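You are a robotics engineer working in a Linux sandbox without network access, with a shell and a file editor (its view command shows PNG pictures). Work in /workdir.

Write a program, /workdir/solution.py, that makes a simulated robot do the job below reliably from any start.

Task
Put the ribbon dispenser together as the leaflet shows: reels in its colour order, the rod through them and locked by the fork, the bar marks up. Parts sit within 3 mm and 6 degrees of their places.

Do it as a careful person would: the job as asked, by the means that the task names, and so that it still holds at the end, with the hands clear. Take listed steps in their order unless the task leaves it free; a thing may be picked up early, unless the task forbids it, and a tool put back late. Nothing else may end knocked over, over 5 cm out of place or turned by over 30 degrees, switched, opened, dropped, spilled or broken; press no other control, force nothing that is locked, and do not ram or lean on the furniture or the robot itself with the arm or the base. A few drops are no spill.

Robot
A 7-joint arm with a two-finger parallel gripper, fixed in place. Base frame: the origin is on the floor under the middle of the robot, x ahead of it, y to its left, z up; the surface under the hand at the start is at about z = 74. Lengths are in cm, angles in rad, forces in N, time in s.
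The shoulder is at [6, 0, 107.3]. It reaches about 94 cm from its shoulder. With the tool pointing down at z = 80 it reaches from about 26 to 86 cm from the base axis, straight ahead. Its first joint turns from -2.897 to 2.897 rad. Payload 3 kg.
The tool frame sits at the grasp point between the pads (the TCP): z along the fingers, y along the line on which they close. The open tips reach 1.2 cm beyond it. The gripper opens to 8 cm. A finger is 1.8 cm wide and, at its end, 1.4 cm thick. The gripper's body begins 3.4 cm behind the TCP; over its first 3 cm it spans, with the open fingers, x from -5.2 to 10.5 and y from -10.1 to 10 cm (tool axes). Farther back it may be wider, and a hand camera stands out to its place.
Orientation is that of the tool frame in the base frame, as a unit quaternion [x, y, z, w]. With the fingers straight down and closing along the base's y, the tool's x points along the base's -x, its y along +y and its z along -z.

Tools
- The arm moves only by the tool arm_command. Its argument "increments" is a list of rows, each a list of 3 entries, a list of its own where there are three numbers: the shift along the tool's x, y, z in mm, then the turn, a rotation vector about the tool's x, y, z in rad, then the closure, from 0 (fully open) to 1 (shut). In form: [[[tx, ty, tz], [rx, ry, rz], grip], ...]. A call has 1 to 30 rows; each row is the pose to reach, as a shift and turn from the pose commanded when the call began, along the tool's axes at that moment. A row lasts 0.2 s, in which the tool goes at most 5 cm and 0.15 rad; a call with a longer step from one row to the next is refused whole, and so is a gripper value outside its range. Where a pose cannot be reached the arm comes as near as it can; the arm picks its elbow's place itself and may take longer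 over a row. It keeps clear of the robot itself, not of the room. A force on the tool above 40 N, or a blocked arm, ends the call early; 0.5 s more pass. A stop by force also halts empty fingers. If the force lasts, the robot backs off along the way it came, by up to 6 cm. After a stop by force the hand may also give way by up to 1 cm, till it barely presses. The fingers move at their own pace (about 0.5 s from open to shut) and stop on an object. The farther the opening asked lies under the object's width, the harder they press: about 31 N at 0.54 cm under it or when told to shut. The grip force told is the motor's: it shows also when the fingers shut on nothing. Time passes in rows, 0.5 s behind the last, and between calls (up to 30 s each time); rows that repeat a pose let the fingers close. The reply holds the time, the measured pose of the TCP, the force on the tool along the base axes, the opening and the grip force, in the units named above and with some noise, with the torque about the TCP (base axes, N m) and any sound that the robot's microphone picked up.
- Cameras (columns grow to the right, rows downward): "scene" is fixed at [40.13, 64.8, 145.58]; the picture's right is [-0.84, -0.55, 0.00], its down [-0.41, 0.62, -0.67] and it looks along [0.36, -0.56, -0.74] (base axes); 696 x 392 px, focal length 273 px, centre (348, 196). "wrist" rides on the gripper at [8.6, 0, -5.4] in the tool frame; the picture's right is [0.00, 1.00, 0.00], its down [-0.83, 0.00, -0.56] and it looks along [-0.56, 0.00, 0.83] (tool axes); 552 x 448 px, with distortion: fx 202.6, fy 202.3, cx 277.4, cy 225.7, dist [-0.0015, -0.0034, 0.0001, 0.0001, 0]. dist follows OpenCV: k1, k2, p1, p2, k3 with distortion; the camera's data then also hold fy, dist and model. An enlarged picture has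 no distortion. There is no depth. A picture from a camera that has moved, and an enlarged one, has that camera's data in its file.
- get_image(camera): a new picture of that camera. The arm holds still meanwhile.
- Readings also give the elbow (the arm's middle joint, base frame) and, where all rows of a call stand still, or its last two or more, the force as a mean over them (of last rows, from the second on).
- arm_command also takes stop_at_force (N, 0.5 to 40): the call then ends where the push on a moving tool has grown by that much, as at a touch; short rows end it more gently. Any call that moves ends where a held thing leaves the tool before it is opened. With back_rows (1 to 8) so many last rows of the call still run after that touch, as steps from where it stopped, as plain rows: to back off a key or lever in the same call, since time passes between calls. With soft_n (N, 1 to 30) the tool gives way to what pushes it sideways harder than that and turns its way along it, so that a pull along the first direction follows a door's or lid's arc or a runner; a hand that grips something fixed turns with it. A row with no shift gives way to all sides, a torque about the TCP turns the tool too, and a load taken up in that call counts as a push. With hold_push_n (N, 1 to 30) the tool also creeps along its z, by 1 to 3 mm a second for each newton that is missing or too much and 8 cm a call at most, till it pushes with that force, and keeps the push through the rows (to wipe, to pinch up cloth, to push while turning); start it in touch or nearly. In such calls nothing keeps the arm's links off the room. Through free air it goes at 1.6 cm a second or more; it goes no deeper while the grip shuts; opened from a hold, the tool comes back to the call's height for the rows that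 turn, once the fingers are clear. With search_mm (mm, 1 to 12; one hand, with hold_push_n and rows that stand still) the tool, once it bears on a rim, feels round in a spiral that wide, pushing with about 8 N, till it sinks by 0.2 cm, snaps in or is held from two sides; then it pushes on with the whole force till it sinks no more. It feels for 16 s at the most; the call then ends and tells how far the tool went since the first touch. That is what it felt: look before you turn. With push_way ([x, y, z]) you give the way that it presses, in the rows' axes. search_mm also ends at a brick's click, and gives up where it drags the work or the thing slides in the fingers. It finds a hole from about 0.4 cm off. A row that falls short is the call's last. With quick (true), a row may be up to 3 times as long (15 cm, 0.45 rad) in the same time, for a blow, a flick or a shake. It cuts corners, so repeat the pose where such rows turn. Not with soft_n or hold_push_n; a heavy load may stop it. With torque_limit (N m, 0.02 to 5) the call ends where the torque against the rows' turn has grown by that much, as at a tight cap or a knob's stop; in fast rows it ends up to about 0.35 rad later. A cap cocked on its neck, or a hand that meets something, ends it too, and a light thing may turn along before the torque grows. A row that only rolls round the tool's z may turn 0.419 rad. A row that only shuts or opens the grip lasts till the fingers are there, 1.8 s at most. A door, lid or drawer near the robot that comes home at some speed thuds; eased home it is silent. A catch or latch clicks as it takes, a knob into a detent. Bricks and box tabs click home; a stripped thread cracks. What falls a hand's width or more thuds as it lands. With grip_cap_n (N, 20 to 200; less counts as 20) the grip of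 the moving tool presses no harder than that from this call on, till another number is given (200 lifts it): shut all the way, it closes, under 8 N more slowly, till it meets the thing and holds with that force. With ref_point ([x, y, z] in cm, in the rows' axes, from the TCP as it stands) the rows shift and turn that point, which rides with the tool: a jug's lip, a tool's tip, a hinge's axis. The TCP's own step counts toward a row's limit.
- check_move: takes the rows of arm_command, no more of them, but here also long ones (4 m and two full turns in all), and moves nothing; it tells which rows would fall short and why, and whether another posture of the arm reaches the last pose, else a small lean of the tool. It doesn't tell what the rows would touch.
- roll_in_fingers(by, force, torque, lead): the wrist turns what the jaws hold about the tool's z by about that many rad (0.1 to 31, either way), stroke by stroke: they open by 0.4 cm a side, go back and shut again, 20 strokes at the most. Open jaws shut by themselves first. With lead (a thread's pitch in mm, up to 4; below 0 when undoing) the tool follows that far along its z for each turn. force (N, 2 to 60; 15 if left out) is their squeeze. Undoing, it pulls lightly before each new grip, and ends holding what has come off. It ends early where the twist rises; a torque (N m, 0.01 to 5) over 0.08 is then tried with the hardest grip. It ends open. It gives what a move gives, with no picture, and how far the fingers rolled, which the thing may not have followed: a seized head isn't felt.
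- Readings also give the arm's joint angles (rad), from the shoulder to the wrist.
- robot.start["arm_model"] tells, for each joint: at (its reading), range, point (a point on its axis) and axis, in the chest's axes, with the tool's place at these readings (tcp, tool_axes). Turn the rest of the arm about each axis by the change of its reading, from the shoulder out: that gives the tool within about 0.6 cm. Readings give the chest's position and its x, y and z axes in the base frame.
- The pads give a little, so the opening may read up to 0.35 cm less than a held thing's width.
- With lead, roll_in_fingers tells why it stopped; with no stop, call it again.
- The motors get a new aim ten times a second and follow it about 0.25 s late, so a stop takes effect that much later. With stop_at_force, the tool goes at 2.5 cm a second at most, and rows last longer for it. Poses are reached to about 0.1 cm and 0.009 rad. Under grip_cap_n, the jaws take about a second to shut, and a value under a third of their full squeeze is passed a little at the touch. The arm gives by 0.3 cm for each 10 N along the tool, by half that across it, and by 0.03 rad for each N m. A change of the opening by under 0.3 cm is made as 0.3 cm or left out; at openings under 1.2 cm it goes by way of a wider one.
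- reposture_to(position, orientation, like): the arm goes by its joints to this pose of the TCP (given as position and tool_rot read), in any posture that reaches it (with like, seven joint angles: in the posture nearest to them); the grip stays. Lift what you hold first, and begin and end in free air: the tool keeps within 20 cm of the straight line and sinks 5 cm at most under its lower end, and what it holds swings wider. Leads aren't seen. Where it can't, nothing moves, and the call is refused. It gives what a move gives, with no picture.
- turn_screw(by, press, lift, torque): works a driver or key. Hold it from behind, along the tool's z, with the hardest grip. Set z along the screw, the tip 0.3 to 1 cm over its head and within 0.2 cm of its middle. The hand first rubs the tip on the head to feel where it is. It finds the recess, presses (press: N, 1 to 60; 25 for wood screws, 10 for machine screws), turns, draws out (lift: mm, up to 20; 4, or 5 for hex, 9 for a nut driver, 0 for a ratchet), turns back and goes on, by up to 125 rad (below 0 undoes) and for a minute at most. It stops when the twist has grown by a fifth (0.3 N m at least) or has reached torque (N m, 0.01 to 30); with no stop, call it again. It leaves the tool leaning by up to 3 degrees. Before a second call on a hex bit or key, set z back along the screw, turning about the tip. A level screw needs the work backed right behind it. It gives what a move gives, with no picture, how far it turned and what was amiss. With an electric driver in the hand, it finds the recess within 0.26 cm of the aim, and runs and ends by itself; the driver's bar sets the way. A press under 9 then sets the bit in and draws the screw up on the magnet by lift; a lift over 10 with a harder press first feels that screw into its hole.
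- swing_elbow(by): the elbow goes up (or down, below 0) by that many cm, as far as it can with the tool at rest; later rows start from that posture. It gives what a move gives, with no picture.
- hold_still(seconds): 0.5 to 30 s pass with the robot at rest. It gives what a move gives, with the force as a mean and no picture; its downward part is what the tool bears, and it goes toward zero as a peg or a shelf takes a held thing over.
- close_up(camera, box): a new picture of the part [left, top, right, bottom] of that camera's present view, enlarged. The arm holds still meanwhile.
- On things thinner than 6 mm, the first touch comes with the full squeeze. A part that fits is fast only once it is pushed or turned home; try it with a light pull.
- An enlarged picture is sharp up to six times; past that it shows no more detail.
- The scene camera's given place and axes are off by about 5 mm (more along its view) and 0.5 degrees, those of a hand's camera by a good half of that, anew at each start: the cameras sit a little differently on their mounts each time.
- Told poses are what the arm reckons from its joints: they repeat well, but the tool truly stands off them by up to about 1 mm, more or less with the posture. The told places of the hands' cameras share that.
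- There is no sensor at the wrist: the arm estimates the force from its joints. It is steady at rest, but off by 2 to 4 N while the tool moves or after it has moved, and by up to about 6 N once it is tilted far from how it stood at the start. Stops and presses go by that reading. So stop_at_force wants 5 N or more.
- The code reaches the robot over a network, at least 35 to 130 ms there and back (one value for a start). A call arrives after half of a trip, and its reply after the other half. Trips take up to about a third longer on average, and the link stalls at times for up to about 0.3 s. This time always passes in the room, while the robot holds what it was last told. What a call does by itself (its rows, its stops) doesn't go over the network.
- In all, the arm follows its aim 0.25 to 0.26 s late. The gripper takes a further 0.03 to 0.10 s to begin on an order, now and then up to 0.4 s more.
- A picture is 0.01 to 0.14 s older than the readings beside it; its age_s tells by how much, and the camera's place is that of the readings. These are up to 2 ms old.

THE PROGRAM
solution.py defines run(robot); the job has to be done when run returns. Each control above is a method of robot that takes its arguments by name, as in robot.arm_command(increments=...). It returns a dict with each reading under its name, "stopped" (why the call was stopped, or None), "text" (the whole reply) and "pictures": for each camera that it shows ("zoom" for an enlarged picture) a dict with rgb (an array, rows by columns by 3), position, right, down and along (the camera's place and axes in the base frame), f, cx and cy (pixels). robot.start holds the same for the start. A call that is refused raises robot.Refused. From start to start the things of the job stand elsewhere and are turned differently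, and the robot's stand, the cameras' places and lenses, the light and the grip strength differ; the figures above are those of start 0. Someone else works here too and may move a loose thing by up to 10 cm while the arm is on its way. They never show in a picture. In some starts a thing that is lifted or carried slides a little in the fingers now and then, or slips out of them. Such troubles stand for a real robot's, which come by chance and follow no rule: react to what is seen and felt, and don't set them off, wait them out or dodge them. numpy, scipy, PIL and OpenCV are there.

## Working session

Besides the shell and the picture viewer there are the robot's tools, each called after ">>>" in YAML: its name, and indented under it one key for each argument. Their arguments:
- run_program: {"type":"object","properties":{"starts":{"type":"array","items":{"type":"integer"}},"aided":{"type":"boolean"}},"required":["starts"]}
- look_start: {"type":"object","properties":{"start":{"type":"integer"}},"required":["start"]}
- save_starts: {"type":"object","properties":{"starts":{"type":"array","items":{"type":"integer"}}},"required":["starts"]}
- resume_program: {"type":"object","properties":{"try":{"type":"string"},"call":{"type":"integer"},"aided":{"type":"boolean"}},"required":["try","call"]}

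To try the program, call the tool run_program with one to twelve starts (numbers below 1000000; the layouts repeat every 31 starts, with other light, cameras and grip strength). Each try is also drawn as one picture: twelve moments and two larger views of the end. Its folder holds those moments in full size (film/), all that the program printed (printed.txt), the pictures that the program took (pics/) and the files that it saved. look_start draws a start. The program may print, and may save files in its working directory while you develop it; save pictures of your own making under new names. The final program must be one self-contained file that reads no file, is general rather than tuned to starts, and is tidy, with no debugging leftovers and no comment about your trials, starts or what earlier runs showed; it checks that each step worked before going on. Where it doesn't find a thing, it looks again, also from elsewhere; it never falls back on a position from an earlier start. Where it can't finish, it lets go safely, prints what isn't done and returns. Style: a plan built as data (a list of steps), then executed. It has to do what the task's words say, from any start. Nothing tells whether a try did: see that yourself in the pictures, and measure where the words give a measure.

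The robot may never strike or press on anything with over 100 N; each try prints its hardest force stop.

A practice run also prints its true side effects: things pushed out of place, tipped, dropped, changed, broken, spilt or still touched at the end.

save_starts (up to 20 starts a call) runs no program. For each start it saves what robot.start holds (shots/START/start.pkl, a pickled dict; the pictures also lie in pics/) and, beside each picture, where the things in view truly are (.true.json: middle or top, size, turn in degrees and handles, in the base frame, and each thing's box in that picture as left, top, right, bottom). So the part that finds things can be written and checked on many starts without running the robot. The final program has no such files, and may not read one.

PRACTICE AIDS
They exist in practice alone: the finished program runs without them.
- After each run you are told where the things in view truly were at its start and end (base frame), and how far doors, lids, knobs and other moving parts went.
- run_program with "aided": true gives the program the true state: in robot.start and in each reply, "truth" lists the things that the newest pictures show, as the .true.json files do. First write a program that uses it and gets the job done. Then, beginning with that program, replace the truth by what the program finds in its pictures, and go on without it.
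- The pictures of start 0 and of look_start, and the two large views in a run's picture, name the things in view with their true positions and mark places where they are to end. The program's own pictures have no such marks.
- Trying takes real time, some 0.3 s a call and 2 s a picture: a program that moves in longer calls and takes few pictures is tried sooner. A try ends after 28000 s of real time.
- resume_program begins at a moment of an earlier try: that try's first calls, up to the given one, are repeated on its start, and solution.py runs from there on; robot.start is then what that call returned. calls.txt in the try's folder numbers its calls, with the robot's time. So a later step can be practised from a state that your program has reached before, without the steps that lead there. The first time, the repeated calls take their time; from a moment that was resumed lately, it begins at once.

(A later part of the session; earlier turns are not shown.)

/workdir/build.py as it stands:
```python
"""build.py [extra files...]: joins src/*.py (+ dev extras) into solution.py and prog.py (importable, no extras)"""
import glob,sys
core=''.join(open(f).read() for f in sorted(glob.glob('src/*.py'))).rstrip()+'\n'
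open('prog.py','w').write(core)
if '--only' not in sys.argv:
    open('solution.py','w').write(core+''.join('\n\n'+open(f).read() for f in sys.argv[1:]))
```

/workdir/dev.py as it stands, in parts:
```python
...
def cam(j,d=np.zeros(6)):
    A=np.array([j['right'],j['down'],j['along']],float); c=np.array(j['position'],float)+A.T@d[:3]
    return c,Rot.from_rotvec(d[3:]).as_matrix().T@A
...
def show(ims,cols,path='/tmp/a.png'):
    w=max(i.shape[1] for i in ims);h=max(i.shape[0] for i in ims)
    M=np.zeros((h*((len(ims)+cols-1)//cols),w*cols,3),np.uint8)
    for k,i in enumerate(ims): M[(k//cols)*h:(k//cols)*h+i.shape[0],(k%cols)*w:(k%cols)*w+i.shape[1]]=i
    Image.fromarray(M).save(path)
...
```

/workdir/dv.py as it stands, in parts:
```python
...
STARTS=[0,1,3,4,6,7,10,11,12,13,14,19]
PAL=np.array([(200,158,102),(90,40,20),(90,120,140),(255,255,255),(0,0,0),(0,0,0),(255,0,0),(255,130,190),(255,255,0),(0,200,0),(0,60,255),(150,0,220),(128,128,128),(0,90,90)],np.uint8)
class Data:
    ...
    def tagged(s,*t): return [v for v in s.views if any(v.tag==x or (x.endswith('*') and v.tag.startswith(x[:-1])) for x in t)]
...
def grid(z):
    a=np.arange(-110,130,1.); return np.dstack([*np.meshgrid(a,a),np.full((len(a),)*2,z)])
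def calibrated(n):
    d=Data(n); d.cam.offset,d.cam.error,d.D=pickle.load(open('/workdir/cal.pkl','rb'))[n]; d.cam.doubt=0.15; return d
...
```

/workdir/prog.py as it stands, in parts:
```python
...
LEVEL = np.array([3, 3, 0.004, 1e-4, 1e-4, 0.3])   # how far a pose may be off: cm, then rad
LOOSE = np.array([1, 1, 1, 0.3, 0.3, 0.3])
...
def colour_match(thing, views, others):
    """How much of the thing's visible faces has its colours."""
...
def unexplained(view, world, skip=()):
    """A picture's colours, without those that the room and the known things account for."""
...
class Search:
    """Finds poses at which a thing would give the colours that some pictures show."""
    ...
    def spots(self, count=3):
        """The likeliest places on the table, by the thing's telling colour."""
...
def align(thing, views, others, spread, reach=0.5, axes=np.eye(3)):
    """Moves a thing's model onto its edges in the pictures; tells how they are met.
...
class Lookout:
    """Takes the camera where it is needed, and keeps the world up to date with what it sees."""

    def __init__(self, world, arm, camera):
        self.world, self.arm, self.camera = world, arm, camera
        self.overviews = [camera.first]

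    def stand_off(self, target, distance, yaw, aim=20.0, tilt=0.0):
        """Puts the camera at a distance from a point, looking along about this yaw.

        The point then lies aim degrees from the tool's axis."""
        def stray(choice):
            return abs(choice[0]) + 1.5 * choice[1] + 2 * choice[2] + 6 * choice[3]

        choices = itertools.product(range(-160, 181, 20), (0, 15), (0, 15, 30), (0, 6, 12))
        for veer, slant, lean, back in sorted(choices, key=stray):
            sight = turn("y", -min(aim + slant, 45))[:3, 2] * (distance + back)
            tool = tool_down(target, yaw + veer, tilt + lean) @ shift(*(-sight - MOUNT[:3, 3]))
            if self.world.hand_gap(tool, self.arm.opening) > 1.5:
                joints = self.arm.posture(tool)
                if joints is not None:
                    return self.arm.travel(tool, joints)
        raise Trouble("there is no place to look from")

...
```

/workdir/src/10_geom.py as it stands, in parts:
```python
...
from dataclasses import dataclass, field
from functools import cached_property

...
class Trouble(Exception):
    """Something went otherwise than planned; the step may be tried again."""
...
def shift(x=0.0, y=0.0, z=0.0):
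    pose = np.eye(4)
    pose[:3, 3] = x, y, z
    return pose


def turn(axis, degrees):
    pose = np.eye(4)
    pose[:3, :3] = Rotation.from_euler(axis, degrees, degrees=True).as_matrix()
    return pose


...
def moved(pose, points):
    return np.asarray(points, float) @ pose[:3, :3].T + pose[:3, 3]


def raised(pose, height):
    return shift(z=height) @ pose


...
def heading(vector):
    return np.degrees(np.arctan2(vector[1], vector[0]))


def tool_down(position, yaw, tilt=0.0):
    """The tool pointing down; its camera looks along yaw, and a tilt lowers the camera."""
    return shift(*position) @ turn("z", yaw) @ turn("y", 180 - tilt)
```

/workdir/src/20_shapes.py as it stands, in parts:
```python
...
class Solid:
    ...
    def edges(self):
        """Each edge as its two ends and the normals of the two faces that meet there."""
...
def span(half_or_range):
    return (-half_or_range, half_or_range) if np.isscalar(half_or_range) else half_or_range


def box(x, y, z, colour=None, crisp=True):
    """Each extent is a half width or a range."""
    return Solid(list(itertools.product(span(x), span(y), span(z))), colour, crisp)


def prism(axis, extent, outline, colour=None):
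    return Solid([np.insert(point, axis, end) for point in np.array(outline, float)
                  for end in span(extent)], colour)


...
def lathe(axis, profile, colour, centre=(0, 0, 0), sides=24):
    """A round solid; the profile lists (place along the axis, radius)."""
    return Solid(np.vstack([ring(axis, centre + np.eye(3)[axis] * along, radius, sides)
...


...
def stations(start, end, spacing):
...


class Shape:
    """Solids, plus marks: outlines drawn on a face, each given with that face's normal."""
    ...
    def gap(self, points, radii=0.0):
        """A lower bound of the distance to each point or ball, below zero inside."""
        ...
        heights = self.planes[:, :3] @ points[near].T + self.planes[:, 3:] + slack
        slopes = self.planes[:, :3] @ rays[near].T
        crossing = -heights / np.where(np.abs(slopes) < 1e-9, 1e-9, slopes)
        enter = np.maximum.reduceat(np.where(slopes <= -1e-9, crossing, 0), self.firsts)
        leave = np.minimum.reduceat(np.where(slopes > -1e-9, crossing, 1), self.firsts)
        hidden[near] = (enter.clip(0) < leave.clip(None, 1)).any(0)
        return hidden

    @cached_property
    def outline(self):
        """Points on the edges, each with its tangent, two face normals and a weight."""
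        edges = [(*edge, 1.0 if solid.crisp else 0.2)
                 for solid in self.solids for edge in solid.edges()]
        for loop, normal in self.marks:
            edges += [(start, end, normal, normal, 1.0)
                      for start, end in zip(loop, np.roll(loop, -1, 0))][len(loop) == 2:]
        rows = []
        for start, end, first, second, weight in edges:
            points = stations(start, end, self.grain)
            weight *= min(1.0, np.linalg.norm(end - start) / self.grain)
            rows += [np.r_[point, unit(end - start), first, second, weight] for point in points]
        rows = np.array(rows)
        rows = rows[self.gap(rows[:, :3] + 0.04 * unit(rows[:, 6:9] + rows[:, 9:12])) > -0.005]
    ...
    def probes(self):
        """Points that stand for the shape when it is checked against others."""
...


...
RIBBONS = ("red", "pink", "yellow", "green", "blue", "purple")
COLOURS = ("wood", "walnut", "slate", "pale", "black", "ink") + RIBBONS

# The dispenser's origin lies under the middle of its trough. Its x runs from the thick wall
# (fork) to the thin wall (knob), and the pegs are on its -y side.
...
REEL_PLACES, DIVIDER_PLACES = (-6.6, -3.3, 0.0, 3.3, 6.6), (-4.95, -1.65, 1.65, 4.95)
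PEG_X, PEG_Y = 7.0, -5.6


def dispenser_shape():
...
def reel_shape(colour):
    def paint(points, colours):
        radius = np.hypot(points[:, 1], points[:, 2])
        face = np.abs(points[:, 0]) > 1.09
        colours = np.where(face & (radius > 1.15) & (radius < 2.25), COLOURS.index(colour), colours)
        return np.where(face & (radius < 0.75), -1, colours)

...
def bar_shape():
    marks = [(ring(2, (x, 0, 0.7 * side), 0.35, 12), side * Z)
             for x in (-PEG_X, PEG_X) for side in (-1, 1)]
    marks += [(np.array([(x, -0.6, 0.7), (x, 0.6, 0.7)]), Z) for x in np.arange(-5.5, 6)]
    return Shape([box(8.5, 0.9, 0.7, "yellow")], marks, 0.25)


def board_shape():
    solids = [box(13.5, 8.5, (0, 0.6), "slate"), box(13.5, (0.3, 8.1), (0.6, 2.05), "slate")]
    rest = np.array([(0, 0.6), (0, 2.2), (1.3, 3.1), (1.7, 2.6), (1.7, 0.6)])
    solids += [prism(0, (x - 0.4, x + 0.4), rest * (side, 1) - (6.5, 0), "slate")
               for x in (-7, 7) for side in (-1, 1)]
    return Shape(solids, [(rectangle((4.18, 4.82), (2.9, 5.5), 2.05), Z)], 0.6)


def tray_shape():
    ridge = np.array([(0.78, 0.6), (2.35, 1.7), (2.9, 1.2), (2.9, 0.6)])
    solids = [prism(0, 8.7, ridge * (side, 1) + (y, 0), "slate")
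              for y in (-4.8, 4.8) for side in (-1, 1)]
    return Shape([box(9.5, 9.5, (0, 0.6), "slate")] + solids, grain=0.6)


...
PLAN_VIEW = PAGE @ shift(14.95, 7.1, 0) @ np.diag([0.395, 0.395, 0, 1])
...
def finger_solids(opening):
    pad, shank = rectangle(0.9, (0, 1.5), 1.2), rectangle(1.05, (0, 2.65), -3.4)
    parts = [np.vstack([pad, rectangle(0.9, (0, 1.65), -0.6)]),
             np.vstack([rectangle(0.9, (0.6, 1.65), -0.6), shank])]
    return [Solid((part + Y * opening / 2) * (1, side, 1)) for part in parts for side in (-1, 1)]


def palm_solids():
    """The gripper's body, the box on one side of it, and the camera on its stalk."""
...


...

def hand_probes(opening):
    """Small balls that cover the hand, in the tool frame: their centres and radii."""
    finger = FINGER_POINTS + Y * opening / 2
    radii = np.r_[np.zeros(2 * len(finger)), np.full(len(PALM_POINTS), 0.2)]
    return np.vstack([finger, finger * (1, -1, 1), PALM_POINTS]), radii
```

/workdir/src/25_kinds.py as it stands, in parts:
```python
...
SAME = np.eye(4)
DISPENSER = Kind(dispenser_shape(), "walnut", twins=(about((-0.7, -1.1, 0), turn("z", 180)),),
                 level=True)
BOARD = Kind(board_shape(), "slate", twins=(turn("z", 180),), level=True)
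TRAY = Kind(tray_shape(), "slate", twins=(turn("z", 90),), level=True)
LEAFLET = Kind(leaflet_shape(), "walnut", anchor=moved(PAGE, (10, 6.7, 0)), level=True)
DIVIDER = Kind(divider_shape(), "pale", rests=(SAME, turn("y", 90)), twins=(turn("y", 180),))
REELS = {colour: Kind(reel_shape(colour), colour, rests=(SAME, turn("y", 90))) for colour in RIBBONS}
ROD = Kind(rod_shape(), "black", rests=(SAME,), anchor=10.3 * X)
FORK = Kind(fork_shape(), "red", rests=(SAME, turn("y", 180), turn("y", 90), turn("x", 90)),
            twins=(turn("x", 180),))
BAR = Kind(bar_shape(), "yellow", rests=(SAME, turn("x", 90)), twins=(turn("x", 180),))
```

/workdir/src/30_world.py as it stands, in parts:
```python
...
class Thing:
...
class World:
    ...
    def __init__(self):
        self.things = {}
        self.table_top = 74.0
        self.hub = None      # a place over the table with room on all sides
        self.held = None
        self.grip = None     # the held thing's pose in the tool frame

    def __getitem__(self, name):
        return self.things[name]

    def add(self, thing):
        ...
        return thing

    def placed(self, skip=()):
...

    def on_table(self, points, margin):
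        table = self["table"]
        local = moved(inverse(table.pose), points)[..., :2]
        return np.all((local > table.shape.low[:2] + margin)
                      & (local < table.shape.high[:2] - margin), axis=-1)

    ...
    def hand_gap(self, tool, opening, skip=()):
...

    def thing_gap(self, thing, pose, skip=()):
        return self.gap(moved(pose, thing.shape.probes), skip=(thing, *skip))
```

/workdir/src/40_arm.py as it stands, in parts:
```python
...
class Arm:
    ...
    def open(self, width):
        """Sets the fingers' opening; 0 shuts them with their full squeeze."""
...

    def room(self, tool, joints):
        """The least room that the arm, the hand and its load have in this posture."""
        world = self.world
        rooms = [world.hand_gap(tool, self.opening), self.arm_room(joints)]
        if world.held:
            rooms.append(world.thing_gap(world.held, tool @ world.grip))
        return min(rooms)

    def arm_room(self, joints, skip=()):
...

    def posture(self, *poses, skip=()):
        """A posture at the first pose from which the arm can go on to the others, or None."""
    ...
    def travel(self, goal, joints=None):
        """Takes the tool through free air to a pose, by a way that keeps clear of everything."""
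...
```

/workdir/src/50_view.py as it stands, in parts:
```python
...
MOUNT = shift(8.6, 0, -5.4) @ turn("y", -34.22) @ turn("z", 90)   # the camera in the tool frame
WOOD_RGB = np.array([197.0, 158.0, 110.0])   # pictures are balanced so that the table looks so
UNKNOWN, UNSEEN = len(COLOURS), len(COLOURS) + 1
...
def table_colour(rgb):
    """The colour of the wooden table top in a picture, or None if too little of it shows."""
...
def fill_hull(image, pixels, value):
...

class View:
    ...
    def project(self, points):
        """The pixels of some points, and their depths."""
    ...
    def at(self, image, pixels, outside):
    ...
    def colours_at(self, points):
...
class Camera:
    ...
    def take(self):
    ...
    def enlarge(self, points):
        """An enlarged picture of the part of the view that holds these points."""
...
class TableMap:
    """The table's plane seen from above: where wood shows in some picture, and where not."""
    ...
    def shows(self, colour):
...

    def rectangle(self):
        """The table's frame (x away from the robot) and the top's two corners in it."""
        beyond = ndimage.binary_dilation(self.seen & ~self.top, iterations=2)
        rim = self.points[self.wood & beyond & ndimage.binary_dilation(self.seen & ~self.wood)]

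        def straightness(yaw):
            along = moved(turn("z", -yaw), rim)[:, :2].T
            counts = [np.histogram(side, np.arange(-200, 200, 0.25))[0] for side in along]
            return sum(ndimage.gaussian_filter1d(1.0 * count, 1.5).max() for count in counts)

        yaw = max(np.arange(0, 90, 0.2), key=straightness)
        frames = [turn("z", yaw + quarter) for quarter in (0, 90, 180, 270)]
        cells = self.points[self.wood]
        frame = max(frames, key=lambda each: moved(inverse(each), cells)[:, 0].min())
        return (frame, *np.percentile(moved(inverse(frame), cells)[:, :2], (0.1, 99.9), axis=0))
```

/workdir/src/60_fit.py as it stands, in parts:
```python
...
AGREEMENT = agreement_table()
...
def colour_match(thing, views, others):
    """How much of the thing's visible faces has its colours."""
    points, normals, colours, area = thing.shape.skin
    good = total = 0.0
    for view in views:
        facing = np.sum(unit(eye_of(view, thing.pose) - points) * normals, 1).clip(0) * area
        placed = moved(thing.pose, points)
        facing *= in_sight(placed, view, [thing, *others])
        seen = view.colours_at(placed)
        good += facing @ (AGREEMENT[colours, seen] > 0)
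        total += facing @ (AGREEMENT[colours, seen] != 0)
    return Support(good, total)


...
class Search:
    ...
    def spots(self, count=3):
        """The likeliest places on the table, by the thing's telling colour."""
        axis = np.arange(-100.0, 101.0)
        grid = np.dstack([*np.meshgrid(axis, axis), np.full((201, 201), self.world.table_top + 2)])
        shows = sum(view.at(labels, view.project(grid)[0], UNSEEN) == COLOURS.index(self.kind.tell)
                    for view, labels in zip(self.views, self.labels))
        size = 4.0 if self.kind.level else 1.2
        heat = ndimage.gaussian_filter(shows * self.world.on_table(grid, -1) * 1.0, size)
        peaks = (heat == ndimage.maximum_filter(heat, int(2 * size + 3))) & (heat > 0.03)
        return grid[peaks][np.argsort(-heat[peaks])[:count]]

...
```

View /tmp/a.png

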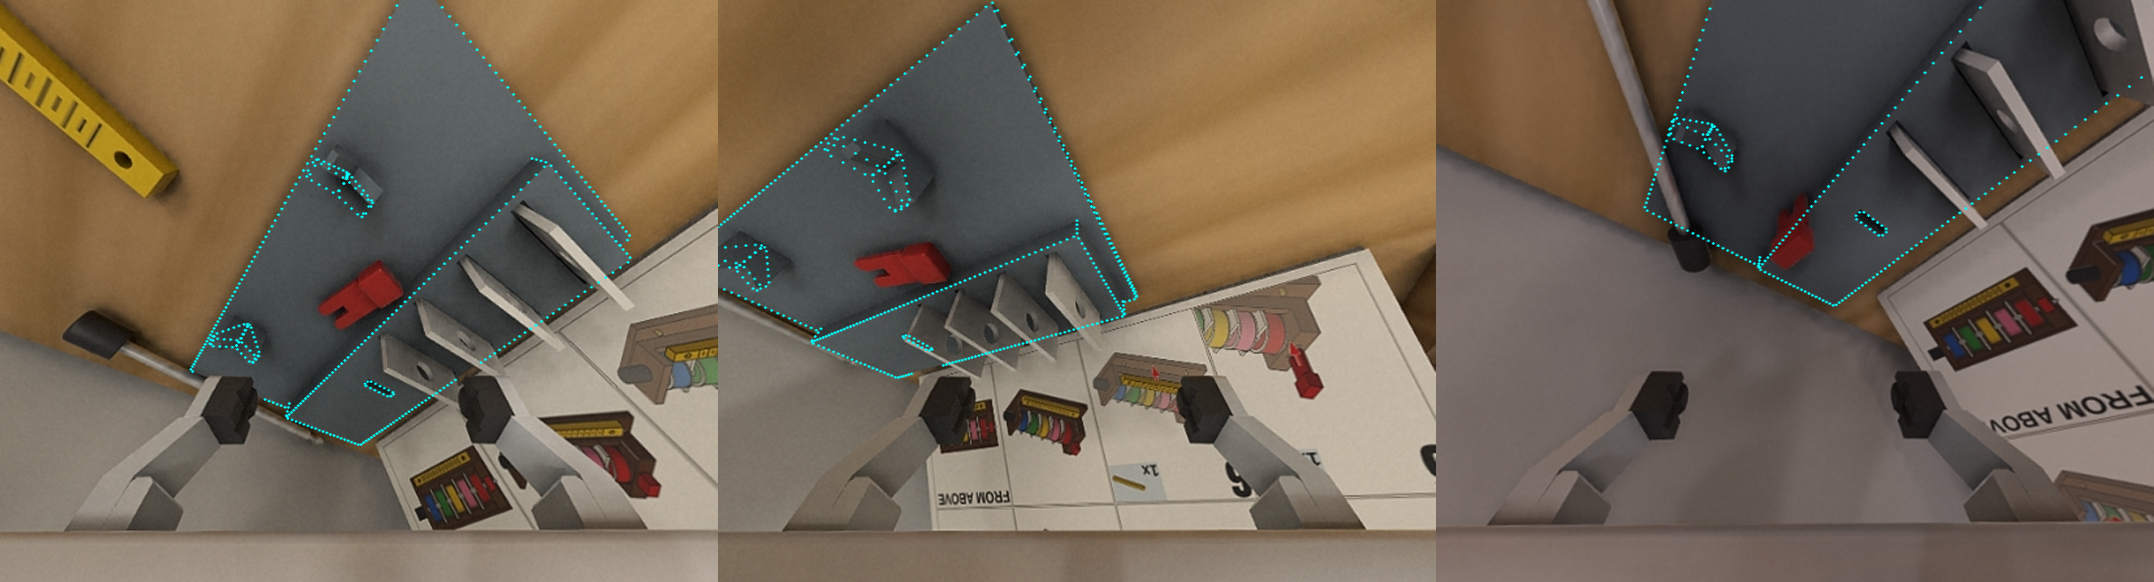

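```bash
cd /workdir && python3 - <<'E'
s=open('src/20_shapes.py').read()
a=s.index('def board_shape'); b=s.index('def tray_shape')
s=s[:a]+'''def board_shape():
    solids = [box(13.5, 8.5, (0, 0.58), "slate"), box(12.5, (0.15, 8.15), (0.58, 2.05), "slate")]
    rest = np.array([(0, 0.58), (0, 2.2), (1.35, 3.15), (1.65, 2.7), (1.65, 0.58)])
    solids += [prism(0, (x - 0.65, x + 0.65), rest * (side, 1) - (6.5, 0), "slate", crisp=False)
               for x in (-6, 6) for side in (-1, 1)]
    return Shape(solids, [(rectangle((4.18, 4.82), (2.9, 5.5), 2.05), Z)], 0.6)


'''+s[b:]
s=s.replace('''def prism(axis, extent, outline, colour=None):''','''def prism(axis, extent, outline, colour=None, crisp=True):''').replace("for end in span(extent)], colour)","for end in span(extent)], colour, crisp)")
s=s.replace("Z) for x in np.arange(-5.5, 6)]","Z) for x in np.linspace(-5.8, 5.8, 13)]").replace("(x, -0.6, 0.7), (x, 0.6, 0.7)","(x, -0.7, 0.7), (x, 0.7, 0.7)")
s=s.replace('''        return np.where(face & (radius < 0.75), -1, colours)''','''        return np.where(face & (radius < 0.75), -1, colours)''')
s=s.replace('''def hand_probes(opening):''','''@cache
def hand_shape(opening):
    return Shape(finger_solids(opening) + palm_solids())


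def hand_probes(opening):''')
s=s.replace('''             np.vstack([rectangle(0.9, (0.6, 1.65), -0.6), shank])]''','''             np.vstack([rectangle(0.9, (0.6, 1.65), -0.6), shank])]''')
open('src/20_shapes.py','w').write(s)
s=open('src/10_geom.py').read()
s=s.replace("from functools import cached_property","from functools import cache, cached_property")
open('src/10_geom.py','w').write(s)
s=open('src/30_world.py').read()
s=s.replace('''    def on_table(self''','''    def known(self, *skip):
        """The things whose looks are known, and whose places too."""
        return [thing for thing in self.placed(skip) if thing.kind]

    def on_table(self''')
s=s.replace('''    def thing_gap(''','''    def fine_gap(self, tool, opening):
        """The hand's room, told exactly even from things that are thinner than its probes."""
        hand = Thing("hand", hand_shape(round(opening, 1)), tool)
        near = [thing for thing in self.known()
                if np.linalg.norm(thing.centre - tool[:3, 3]) < thing.shape.radius + 14]
        return min([self.hand_gap(tool, opening)]
                   + [hand.gap(moved(thing.pose, thing.shape.probes)).min() for thing in near])

    def thing_gap(''')
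open('src/30_world.py','w').write(s)
E
cat > src/70_look.py <<'E'
# ---------------------------------------------------------------------------------- looking

class Lookout:
    """Takes the camera where it is needed, and keeps the world up to date with what it sees."""

    def __init__(self, world, arm, camera):
        self.world, self.arm, self.camera = world, arm, camera
        self.overviews = [camera.first]
        self.rounds = 0

    def stand_off(self, target, distance, yaw, aim=20.0, tilt=0.0):
        """Puts the camera at a distance from a point, looking along about this yaw.

        The point then lies aim degrees from the tool's axis."""
        def stray(choice):
            return abs(choice[0]) + 1.5 * choice[1] + 2 * choice[2] + 6 * choice[3]

        choices = itertools.product(range(-160, 181, 20), (0, 15), (0, 15, 30), (0, 6, 12))
        for veer, slant, lean, back in sorted(choices, key=stray):
            sight = turn("y", -min(aim + slant, 45))[:3, 2] * (distance + back)
            tool = tool_down(target, yaw + veer, tilt + lean) @ shift(*(-sight - MOUNT[:3, 3]))
            if self.arm.hand_room(tool) > 1.5:
                joints = self.arm.posture(tool)
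                if joints is not None:
                    return self.arm.travel(tool, joints)
        raise Trouble("there is no place to look from")

    # The table as a whole

    def overview(self):
        """Looks over as much of the table as the arm can reach, each time from other places."""
        world = self.world
        distance, reach, turned = [(38, 62, 0), (32, 66, 12), (34, 50, 6)][self.rounds % 3]
        targets = [moved(turn("z", bearing), (reach, 0, world.table_top))
                   for bearing in np.arange(-180, 180, 24) + turned]
        views = [] if self.rounds else self.overviews
        while True:
            if not self.rounds:
                self.map_table()
            targets.sort(key=lambda point: (not world.on_table(point, 8),
                                            np.linalg.norm(point - self.arm.pose[:3, 3])))
            if not world.on_table(targets[0], 8):
                break
            target = targets.pop(0)
            self.stand_off(target, distance, heading(target), aim=25)
            views.append(self.camera.take())
        self.overviews, self.rounds = views, self.rounds + 1

    def map_table(self):
        """Sets the table, and the walls at its right end and its back."""
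        world = self.world
        frame, (front, right), (back, left) = TableMap(self.overviews, world.table_top).rectangle()
        frame = raised(frame, world.table_top)
        world.add(Thing("table", Shape([box((front, back), (right, left), (-4, 0))]), frame))
        walls = [box((-60, back), (right - 30, right - 0.7), (-74, 150)),
                 box((back, back + 30), (right, left + 60), (-74, 150))]
        world.add(Thing("walls", Shape(walls), frame, berth=0.3))
        world.hub = moved(frame, (45, max(0, right + 45), 0))

    def map_clutter(self):
        """Takes whatever else stands on the table for a tall block."""
        world = self.world
        world.things.pop("clutter", None)
        table = TableMap(self.overviews, world.table_top)
        points = table.points[table.seen & ~table.shows("wood") & world.on_table(table.points, 1)]
        strange = np.any([view.at(unexplained(view, world), view.project(points)[0], UNSEEN) != UNSEEN
                          for view in self.overviews], axis=0)
        for thing in world.known():
            strange &= thing.gap(points + 0.3 * Z) > 1
        blocks = [prism(2, (0, 23), outline, "ink") for outline in table.patches(points[strange])]
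        if blocks:
            world.add(Thing("clutter", Shape(blocks), shift(z=world.table_top)))

    def take_stock(self, things):
        """Finds these things in the overviews, the large ones first."""
        for thing in things:
            thing.pose = None
        large = [thing for thing in things if thing.kind.level]
        for thing in large:
            self.locate(thing, self.overviews)
        if large:
            self.map_clutter()
        for thing in things:
            if thing not in large:
                self.locate(thing, self.overviews)

    def calibrate(self):
        """Learns how the camera sits, from slanted pictures of the dispenser."""
        dispenser, views = self.world["dispenser"], []
        self.find(dispenser)
        for yaw, tilt, aim in [(-90, 25, 15), (0, -20, 42), (90, 25, 15), (180, -20, 42)]:
            self.stand_off(dispenser.centre, 21, heading(dispenser.centre) + yaw, aim, tilt)
            views.append(self.camera.enlarge(moved(dispenser.pose, dispenser.shape.corners)))
        self.camera.offset = np.mean(self.camera.offsets, axis=0)
        if calibrate(self.camera, dispenser, views).share < 0.35:
            self.camera.error = SAME
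            raise Trouble("the pictures of the dispenser don't agree")
        self.camera.doubt = 0.12
        self.world.table_top = dispenser.pose[2, 3]
        self.map_table()

    def read_order(self):
        """The colours of the reels in the leaflet's view from above, from the fork's end on."""
        leaflet = self.world["leaflet"]
        for yaw in (0, -25, 25):
            while leaflet.pose is None:
                self.find(leaflet)
            drawing = moved(leaflet.pose @ PLAN_VIEW, rectangle(18, 14, 0))
            self.stand_off(drawing.mean(0), 34, heading(leaflet.pose[:3, 1]) + yaw, aim=35, tilt=15)
            views = [self.camera.take(), self.camera.enlarge(drawing)]
            views[1].brightness = views[0].brightness
            if self.fit(leaflet, views, 1.0):
                bands = [stations(np.array([x, -1.5, 0]), np.array([x, 1.5, 0]), 0.2)
                         for x in REEL_PLACES]
                seen = [views[1].colours_at(moved(leaflet.pose @ PLAN_VIEW, band)) for band in bands]
                order = [colour for band in seen for colour in RIBBONS
                         if np.mean(band == COLOURS.index(colour)) > 0.6]
                if len(set(order)) == len(REEL_PLACES):
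                    return order
        raise Trouble("the leaflet can't be read")

    # Single things

    def fit(self, thing, views, reach=0.6):
        """Aligns a thing, or its twin if that fits better; True if the pictures bear it out."""
        kind, others, start, trials = thing.kind, self.world.known(thing), thing.pose, []
        for twin in (SAME, *kind.twins):
            thing.pose = start @ twin
            trials.append((align(thing, views, others, LEVEL if kind.level else LOOSE, reach),
                           thing.pose))
        edges, thing.pose = max(trials, key=lambda trial: trial[0].met - 0.3 * trial[0].due)
        colours = colour_match(thing, views, others)
        return edges.share > 0.3 and colours.share > 0.5 and colours.due > 2

    def locate(self, thing, views):
        """Searches some pictures for a thing; its pose is None if they don't show it."""
        for pose in self._candidates(thing, views):
            thing.pose = pose
            if self.fit(thing, views, 0.8) and self._is_plausible(thing):
                return True
        thing.pose = None
        return False

    def _candidates(self, thing, views):
        table, board = self.world["table"], self.world["board"]
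        if thing.kind is DIVIDER and board.pose is not None:
            yield from (board.pose @ slot for slot in BOARD_SLOTS
                        if all(np.linalg.norm(other.centre - moved(board.pose, slot[:3, 3])) > 1.5
                               for other in self.world.known(thing, board)))
        search = Search(thing, views, self.world)
        if thing.kind is LEAFLET:
            (front, right, _), (back, left, _) = table.shape.low, table.shape.high
            guesses = [[table.pose @ shift(x, y, 0) @ turn("z", -90)
                        for x in np.arange(front + 20, back - 10, 1.5)
                        for y in np.arange(right + 15, left - 15, 2.0)]]
        else:
            guesses = map(search.guesses, search.spots())
        found = sorted(map(search.best, guesses), key=lambda result: -result[0])
        yield from (pose for score, pose in found if score > 0)

    def _is_plausible(self, thing):
        """False where a thing would lie inside another one."""
        return thing.kind.level or self.world.thing_gap(thing, thing.pose) > -1.2

    def close_views(self, thing):
        """Two pictures from near a thing, from two sides."""
        centre, views = thing.centre, []
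        sides = [heading(centre) + side for side in (-45, 45)]
        facing = heading(-self.arm.pose[:3, 0])
        for yaw in sorted(sides, key=lambda side: abs((side - facing + 180) % 360 - 180)):
            self.stand_off(centre, min(15 + 0.8 * thing.shape.radius, 30), yaw)
            views.append(self.camera.take())
        return views

    def review(self, views, near):
        """Checks the loose things near a point against new pictures, and corrects their poses."""
        for thing in self.world.known():
            if thing.seated is None and thing.gap(near[None])[0] < 14:
                others = self.world.known(thing)
                colours = colour_match(thing, views, others)
                if colours.due > 0.15 * len(views) * thing.shape.radius ** 2 and colours.share < 0.4:
                    self.locate(thing, views)
                elif not thing.kind.level and colours.share > 0.4:
                    align(thing, views, others, 0.2 * LOOSE, 0.4)

    def find(self, thing):
        """Gets a thing's exact pose from close by; searches for it if it is not where it was."""
        for _ in range(6):
            if thing.pose is None:
                self.overview()
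                self.take_stock([each for each in self.world.things.values() if each.kind
                                 and each.seated is None and each is not self.world.held
                                 and (each.pose is None or self._is_gone(each))])
                continue
            centre, views = thing.centre, self.close_views(thing)
            if (self.fit(thing, views) or self.locate(thing, views)) \
                    and np.linalg.norm(thing.centre - centre) < 3:
                self.review(views, thing.centre)
                if thing.pose is not None:
                    return views
        raise Trouble(f"the {thing.name} is not to be found")

    def _is_gone(self, thing):
        colours = colour_match(thing, self.overviews, self.world.known(thing))
        return colours.due > 2 and colours.share < (0.8 if thing.kind.level else 0.45)


E
python3 - <<'E'
s=open('/workdir/src/50_view.py').read()
s=s.replace('''    @cached_property
    def labels(self):
        wood = table_colour(self.rgb)
        cast = self.camera.wood
        brightness = 1.0 if wood is None else wood[:2].sum() / cast[:2].sum()
        balanced = cv2.GaussianBlur(np.float32(self.rgb), (0, 0), 0.6) * WOOD_RGB / cast / brightness
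''','''    @cached_property
    def labels(self):
        wood, cast = table_colour(self.rgb), self.camera.wood
        brightness = 1.0 if wood is None else wood[:2].sum() / cast[:2].sum()
        balanced = cv2.GaussianBlur(np.float32(self.rgb), (0, 0), 0.6) * WOOD_RGB / cast / brightness
''')
s=s.replace('''    def rectangle(self):''','''    def patches(self, points):
        """The outlines of the broad patches that some of the map's points form."""
        cells = np.round((points[:, :2] - self.points[0, 0, :2]) / self.CELL).astype(int)
        mask = np.zeros(self.seen.shape, np.uint8)
        mask[cells[:, 1], cells[:, 0]] = 1
        mask = cv2.morphologyEx(mask, cv2.MORPH_CLOSE, np.ones((3, 3), np.uint8))
        mask = cv2.morphologyEx(mask, cv2.MORPH_OPEN,
                                cv2.getStructuringElement(cv2.MORPH_ELLIPSE, (17, 17)))
        contours = cv2.findContours(mask, cv2.RETR_EXTERNAL, cv2.CHAIN_APPROX_SIMPLE)[0]
        return [self.points[0, 0, :2] + self.CELL * cv2.boxPoints(cv2.minAreaRect(contour))
                for contour in contours]

    def rectangle(self):''')
open('/workdir/src/50_view.py','w').write(s)
s=open('/workdir/src/70_look.py').read()
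s=s.replace("            views[1].brightness = views[0].brightness\n","")
open('/workdir/src/70_look.py','w').write(s)
s=open('/workdir/src/40_arm.py').read()
s=s.replace('''        world = self.world
        rooms = [world.hand_gap(tool, self.opening), self.arm_room(joints)]
        if world.held:
            rooms.append(world.thing_gap(world.held, tool @ world.grip))
        return min(rooms)
''','''        return min(self.hand_room(tool), self.arm_room(joints))

    def hand_room(self, tool):
        world = self.world
        room = world.hand_gap(tool, self.opening)
        return min(room, world.thing_gap(world.held, tool @ world.grip)) if world.held else room
''')
open('/workdir/src/40_arm.py','w').write(s)
s=open('/workdir/src/20_shapes.py').read()
s=s.replace('''PEG_X, PEG_Y = 7.0, -5.6
''','''PEG_X, PEG_Y = 7.0, -5.6
BOARD_SLOTS = [shift(x, 4.2, 2.8) for x in (-10.5, -7, -3.5, 0)]   # where it holds dividers
''')
open('/workdir/src/20_shapes.py','w').write(s)
s=open('/workdir/src/30_world.py').read()
s=s.replace('''        self.grip = None     # the held thing's pose in the tool frame
''','''        self.grip = None     # the held thing's pose in the tool frame
        self.add(Thing("column", Shape([lathe(2, [(0, 13), (120, 13)], None, (6, 0, 0), 12)]), SAME))
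        for name, kind in CAST:
            self.add(Thing(name, kind.shape, kind=kind))
''')
open('/workdir/src/30_world.py','w').write(s)
s=open('/workdir/src/25_kinds.py').read()
s=s.rstrip()+'''

DIVIDERS = [f"divider {number}" for number in (1, 2, 3, 4)]
CAST = [("dispenser", DISPENSER), ("leaflet", LEAFLET), ("board", BOARD), ("tray", TRAY),
        ("bar", BAR), *((f"{colour} reel", REELS[colour]) for colour in RIBBONS),
        *((name, DIVIDER) for name in DIVIDERS), ("rod", ROD), ("fork", FORK)]


'''
open('/workdir/src/25_kinds.py','w').write(s)
E
python3 build.py --only; cat >> dv.py <<'E'
def terr(T,truth):
    name={'divi':'divider','disp':'n disp'}.get(T.name[:4],'n reel' if 'reel' in T.name else T.name)
    c=[t for t in truth if name in t['name']]
    if T.pose is None: return 99.
    if not c: return -1.
    return min(np.linalg.norm(T.centre-t['centre']) for t in c)
def stocked(n):
    d=calibrated(n); W=d.world; d.look=L=Lookout(W,d.arm,d.cam); L.overviews=[d.cam.first]+d.tagged('over'); L.map_table(); L.take_stock([t for t in W.things.values() if t.kind]); return d
def topmap(W,s=5):
    im=np.full((170*s,130*s,3),60,np.uint8)
    for t in sorted(W.placed(),key=lambda t:t.name!='table'):
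        for so in t.shape.solids:
            p=moved(t.pose,so.corners); fill_hull(im,np.c_[p[:,0]+10,110-p[:,1]]*s,(PAL[COLOURS.index(so.colour)].tolist() if so.colour else (170,140,100) if t.name=='table' else (90,90,90)))
    cv2.circle(im,(10*s,110*s),85*s,(0,255,255),1); return im
E
cat > t2.py <<'E'
from dv import *
ims=[]
for n in list(map(int,sys.argv[1:])) or STARTS:
    t=time.time(); d=stocked(n); W=d.world
    print(n,{T.name:round(float(terr(T,d.truth)),1) for T in W.things.values() if T.kind and terr(T,d.truth)>.6},'%.0fs'%(time.time()-t))
    ims.append(topmap(W,2.5.__int__()+1))
show(ims,6)
E
python3 t2.py
```

```text
0 {'dispenser': 99.0, 'yellow reel': 39.3, 'fork': 0.8} 11s
1 {'red reel': 0.6, 'fork': 1.6} 11s
3 {'red reel': 0.6} 12s
4 {'yellow reel': 99.0, 'green reel': 99.0} 14s
6 {'yellow reel': 0.6} 12s
7 {'fork': 0.7} 15s
10 {'rod': 1.3} 11s
11 {'bar': 2.3, 'yellow reel': 0.8, 'rod': 0.7} 11s
12 {} 11s
13 {'rod': 0.7} 13s
14 {} 11s
19 {'red reel': 0.7} 11s
```

View /tmp/a.png

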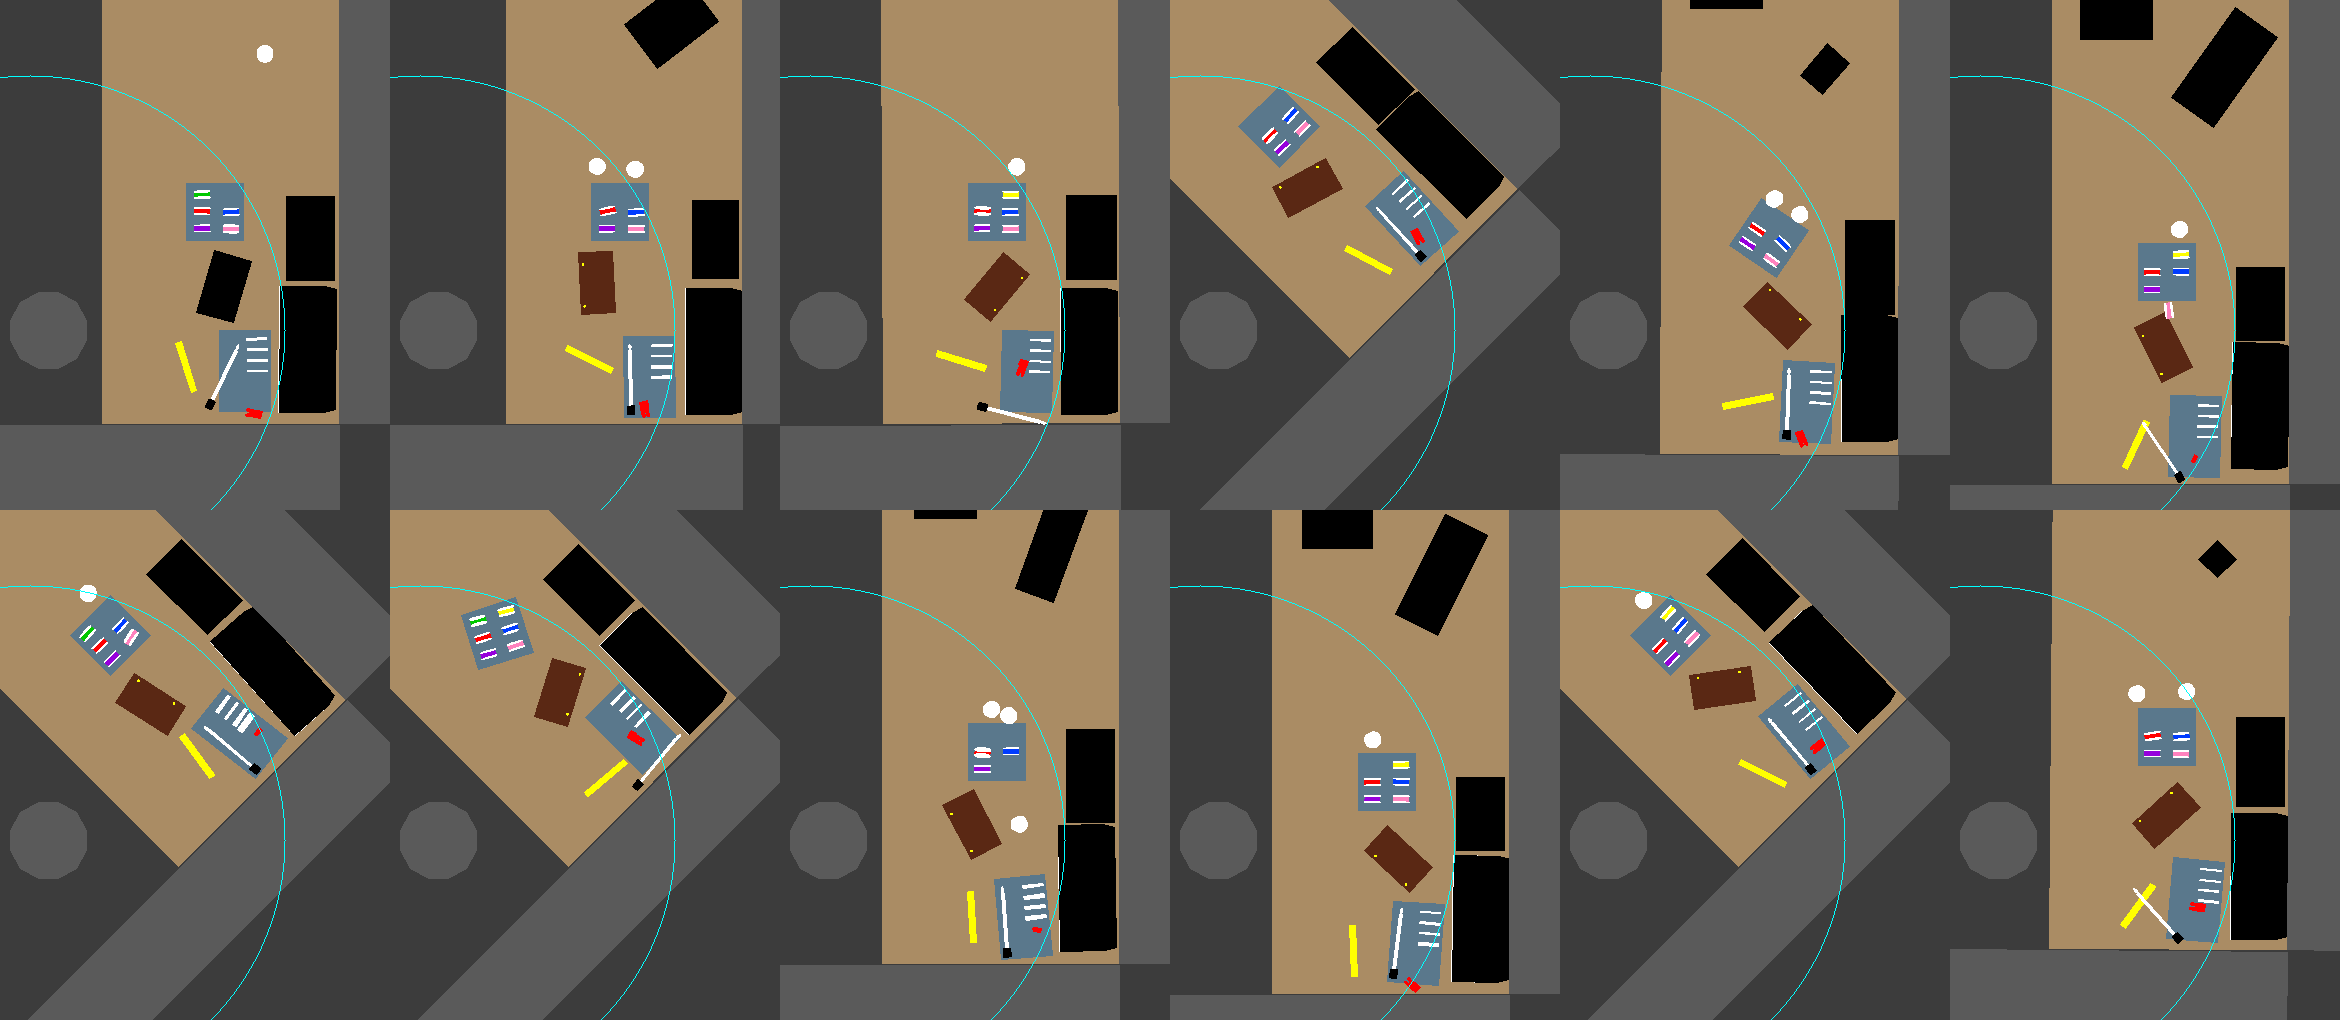

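```bash
cd /workdir && cat > /tmp/q2.py <<'E'
import sys; sys.path.insert(0,'/workdir')
from dv import *
d=calibrated(4); over=[d.cam.first]+d.tagged('over'); ims=[]
for t in d.truth:
    if t['tilt']>80 and 'reel' in t['name']:
        print(t['centre']); 
        for v in over:
            u=v.project(np.array(t['centre']))[0].astype(int); 
            big=cv2.copyMakeBorder(np.hstack([v.rgb]),400,400,400,400,0); lab=cv2.copyMakeBorder(PAL[v.labels],400,400,400,400,0); u=(u+400).clip(25,1200)
            ims.append(cv2.resize(np.vstack([big[u[1]-25:u[1]+25,u[0]-25:u[0]+25],lab[u[1]-25:u[1]+25,u[0]-25:u[0]+25]]),None,fx=4,fy=4,interpolation=0))
show(ims,10)
d=calibrated(0); over=[d.cam.first]+d.tagged('over'); T=Thing('',DISPENSER.shape,d.D); print(align(T,over,[],LEVEL,.8).share,colour_match(T,over,[]).share)
E
python3 /tmp/q2.py
```

```text
[19.7, 80.4, 75.1]
[14.9, 73.0, 75.4]
0.4997810764446803 0.947633034889239
```

View /tmp/a.png

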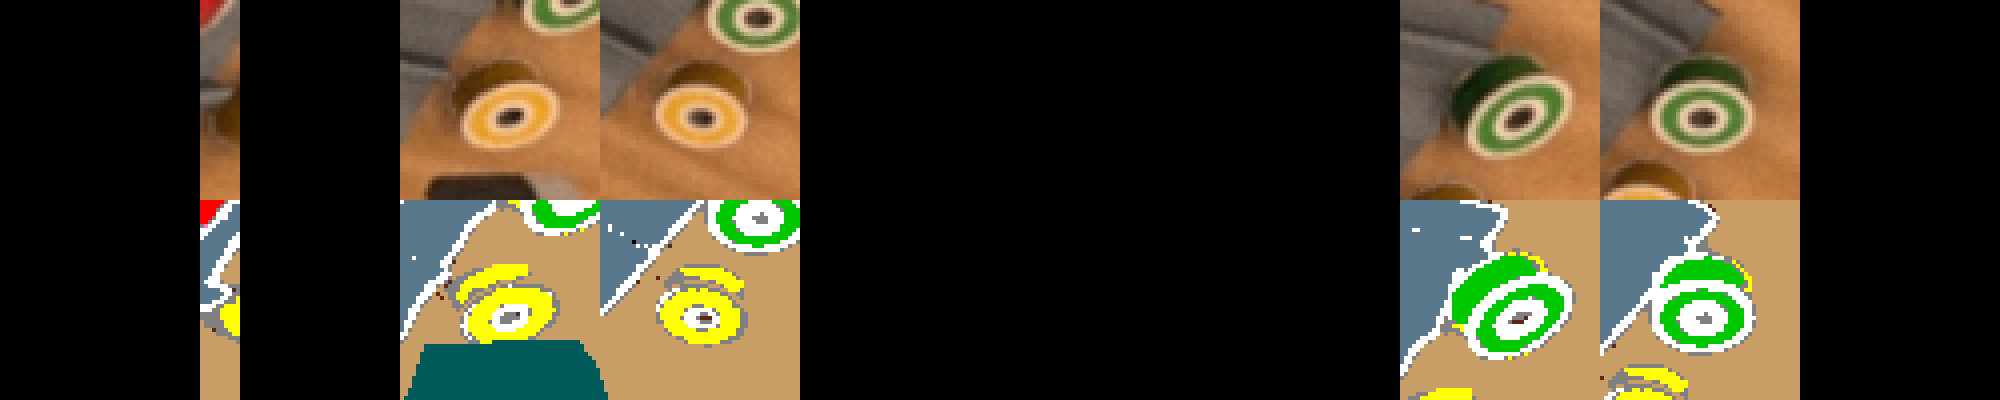

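```bash
cd /workdir && python3 - <<'E'
s=open('src/60_fit.py').read()
s=s.replace('''        seen = view.colours_at(placed)
        good += facing @ (AGREEMENT[colours, seen] > 0)
        total += facing @ (AGREEMENT[colours, seen] != 0)
''','''        pixels = view.project(placed)[0]
        worth = np.max([AGREEMENT[colours, view.at(view.labels, pixels + slip, UNSEEN)]
                        for slip in ((0, 0), (1, 0), (-1, 0), (0, 1), (0, -1))], axis=0)
        good, total = good + facing @ (worth > 0), total + facing @ (worth != 0)
''')
s=s.replace('''        heat = ndimage.gaussian_filter(shows * self.world.on_table(grid, -1) * 1.0, size)
''','''        allowed = self.world.on_table(grid, -1) & (np.hypot(grid[..., 0], grid[..., 1]) < 96)
        heat = ndimage.gaussian_filter(shows * allowed * 1.0, size)
''')
open('src/60_fit.py','w').write(s)
s=open('src/70_look.py').read()
a=s.index('    def fit('); b=s.index('    def _is_plausible')
s=s[:a]+'''    def fit(self, thing, views, reach=0.6, looseness=1.0):
        """Aligns a thing, or its twin if that fits better; True if the pictures bear it out."""
        kind, others, start, trials = thing.kind, self.world.known(thing), thing.pose, []
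        spread = LEVEL if kind.level else looseness * LOOSE
        for twin in (SAME, *kind.twins):
            thing.pose = start @ twin
            align(thing, views, others, spread, reach)
            trials.append((align(thing, views, others, spread, 0.7 * reach), thing.pose))
        edges, thing.pose = max(trials, key=lambda trial: trial[0].met - 0.3 * trial[0].due)
        colours = colour_match(thing, views, others)
        return edges.share > 0.28 and colours.share > 0.62 and colours.due > 2

    def locate(self, thing, views):
        """Searches some pictures for a thing; its pose is None if they don't show it."""
        for pose, looseness in self._candidates(thing, views):
            thing.pose = pose
            if self.fit(thing, views, 0.8, looseness) and self._is_plausible(thing):
                return True
        thing.pose = None
        return False

    def _candidates(self, thing, views):
        """Poses that a thing may have, the likeliest first, each with how loosely it is known."""
        world, board = self.world, self.world["board"]
        if thing.kind is DIVIDER and board.pose is not None:
            for slot in (board.pose @ slot for slot in BOARD_SLOTS):
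                if all(other.gap(slot[None, :3, 3]) > 0.8 for other in world.known(thing, board)):
                    yield slot, 0.03
        search = Search(thing, views, world)
        if thing.kind is LEAFLET:
            table = world["table"]
            (front, right, _), (back, left, _) = table.shape.low, table.shape.high
            guesses = [[table.pose @ shift(x, y, 0) @ turn("z", -90)
                        for x in np.arange(front + 20, back - 10, 1.5)
                        for y in np.arange(right + 15, left - 15, 2.0)]]
        else:
            guesses = map(search.guesses, search.spots())
        found = sorted(map(search.best, guesses), key=lambda result: -result[0])
        yield from ((pose, 0.3) for score, pose in found if score > 0)

'''+s[b:]
open('src/70_look.py','w').write(s)
E
python3 build.py --only; cat > t2.py <<'E'
from dv import *
res={}
for n in list(map(int,sys.argv[1:])) or STARTS:
    t=time.time(); d=stocked(n); W=d.world; line=''
    print(n,{T.name:round(float(terr(T,d.truth)),1) for T in W.things.values() if T.kind and terr(T,d.truth)>.6},'%.0fs'%(time.time()-t),end=' | ')
    V=[v for v in d.views if not v.tag.startswith(('over','disp','leaf'))]
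    for k in range(0,len(V),2):
        c=moved(V[k].cmd,(0,0,10)); cand=[T for T in W.known() if not T.kind.level and T.name.split()[-1 if 'reel' in T.name else 0]==V[k].tag.split()[-1]]
        if not cand: continue
        T=min(cand,key=lambda T:np.linalg.norm(T.centre-c)); ok=d.look.fit(T,V[k:k+2]); o=W.known(T)
        print('%s%s %.1f(%.0f,%.0f)'%('' if ok else '!!',T.name[:3],terr(T,d.truth),100*align(T,V[k:k+2],o,LOOSE,.3).share,100*colour_match(T,V[k:k+2],o).share),end=' ')
    print(); res[n]={T.name:(T.pose,None if T.kind else [s.corners for s in T.shape.solids]) for T in W.things.values()}
if not sys.argv[1:]: pickle.dump(res,open('worlds.pkl','wb'))
E
python3 t2.py
```

```text
0 {'yellow reel': 99.0} 12s | for 0.3(58,94) rod 0.3(64,92) div 0.0(71,98) bar 0.1(78,100) gre 0.1(52,96) red 0.2(56,89) pin 0.2(59,95) 
1 {'red reel': 0.7} 12s | for 0.2(60,98) rod 0.3(69,100) div 0.1(78,100) bar 0.1(74,100) yel 0.1(54,93) gre 0.1(61,89) red 0.1(61,90) 
3 {'red reel': 0.6} 12s | for 0.1(59,98) rod 0.3(61,87) div 0.2(77,100) bar 0.1(74,98) gre 0.1(64,93) red 0.1(65,93) pin 0.1(66,96) 
4 {'rod': 0.7} 14s | for 0.1(55,100) rod 0.8(64,98) div 0.1(78,94) bar 0.2(82,100) gre 0.0(64,93) yel 0.1(56,90) red 0.1(58,94) 
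6 {'yellow reel': 0.6} 12s | for 0.2(68,100) rod 0.8(66,98) div 0.1(79,93) bar 0.2(79,100) yel 0.0(62,96) gre 0.0(71,93) blu 0.0(67,96) 
7 {'fork': 0.8} 14s | for 0.4(47,95) rod 0.1(64,97) div 0.3(73,100) bar 0.2(73,98) gre 0.1(65,91) pin 0.1(66,94) red 0.1(61,86) 
10 {'rod': 2.2} 11s | for 0.6(62,97) rod 0.3(70,99) div 0.0(79,99) bar 0.1(78,100) yel 0.0(56,92) red 0.1(56,90) pin 0.1(57,97) 
11 {'bar': 2.7, 'yellow reel': 1.2} 11s | for 0.1(64,98) rod 1.2(57,90) div 0.0(78,96) bar 2.9(64,87) red 0.1(60,95) pin 0.1(64,100) yel 0.2(54,91) 
12 {'bar': 1.7} 12s | for 0.3(49,91) rod 0.3(72,100) div 0.1(81,100) bar 1.8(70,90) pin 0.1(66,92) yel 0.0(57,93) gre 0.0(61,89) 
13 {'fork': 1.3} 13s | for 1.9(41,78) rod 0.3(64,99) div 0.1(77,92) bar 0.2(83,100) gre 0.1(63,91) red 0.1(60,89) pin 0.2(64,98) 
14 {'bar': 1.6} 11s | for 0.2(62,98) rod 0.6(65,99) div 0.1(74,92) bar 1.9(73,90) gre 0.1(59,92) red 0.0(57,88) pin 0.1(58,97) 
19 {'yellow reel': 0.6} 11s | for 0.1(58,98) rod 0.2(68,96) div 0.1(77,99) bar 0.2(72,100) yel 0.0(56,90) gre 0.1(58,91) red 0.1(57,91) 
```

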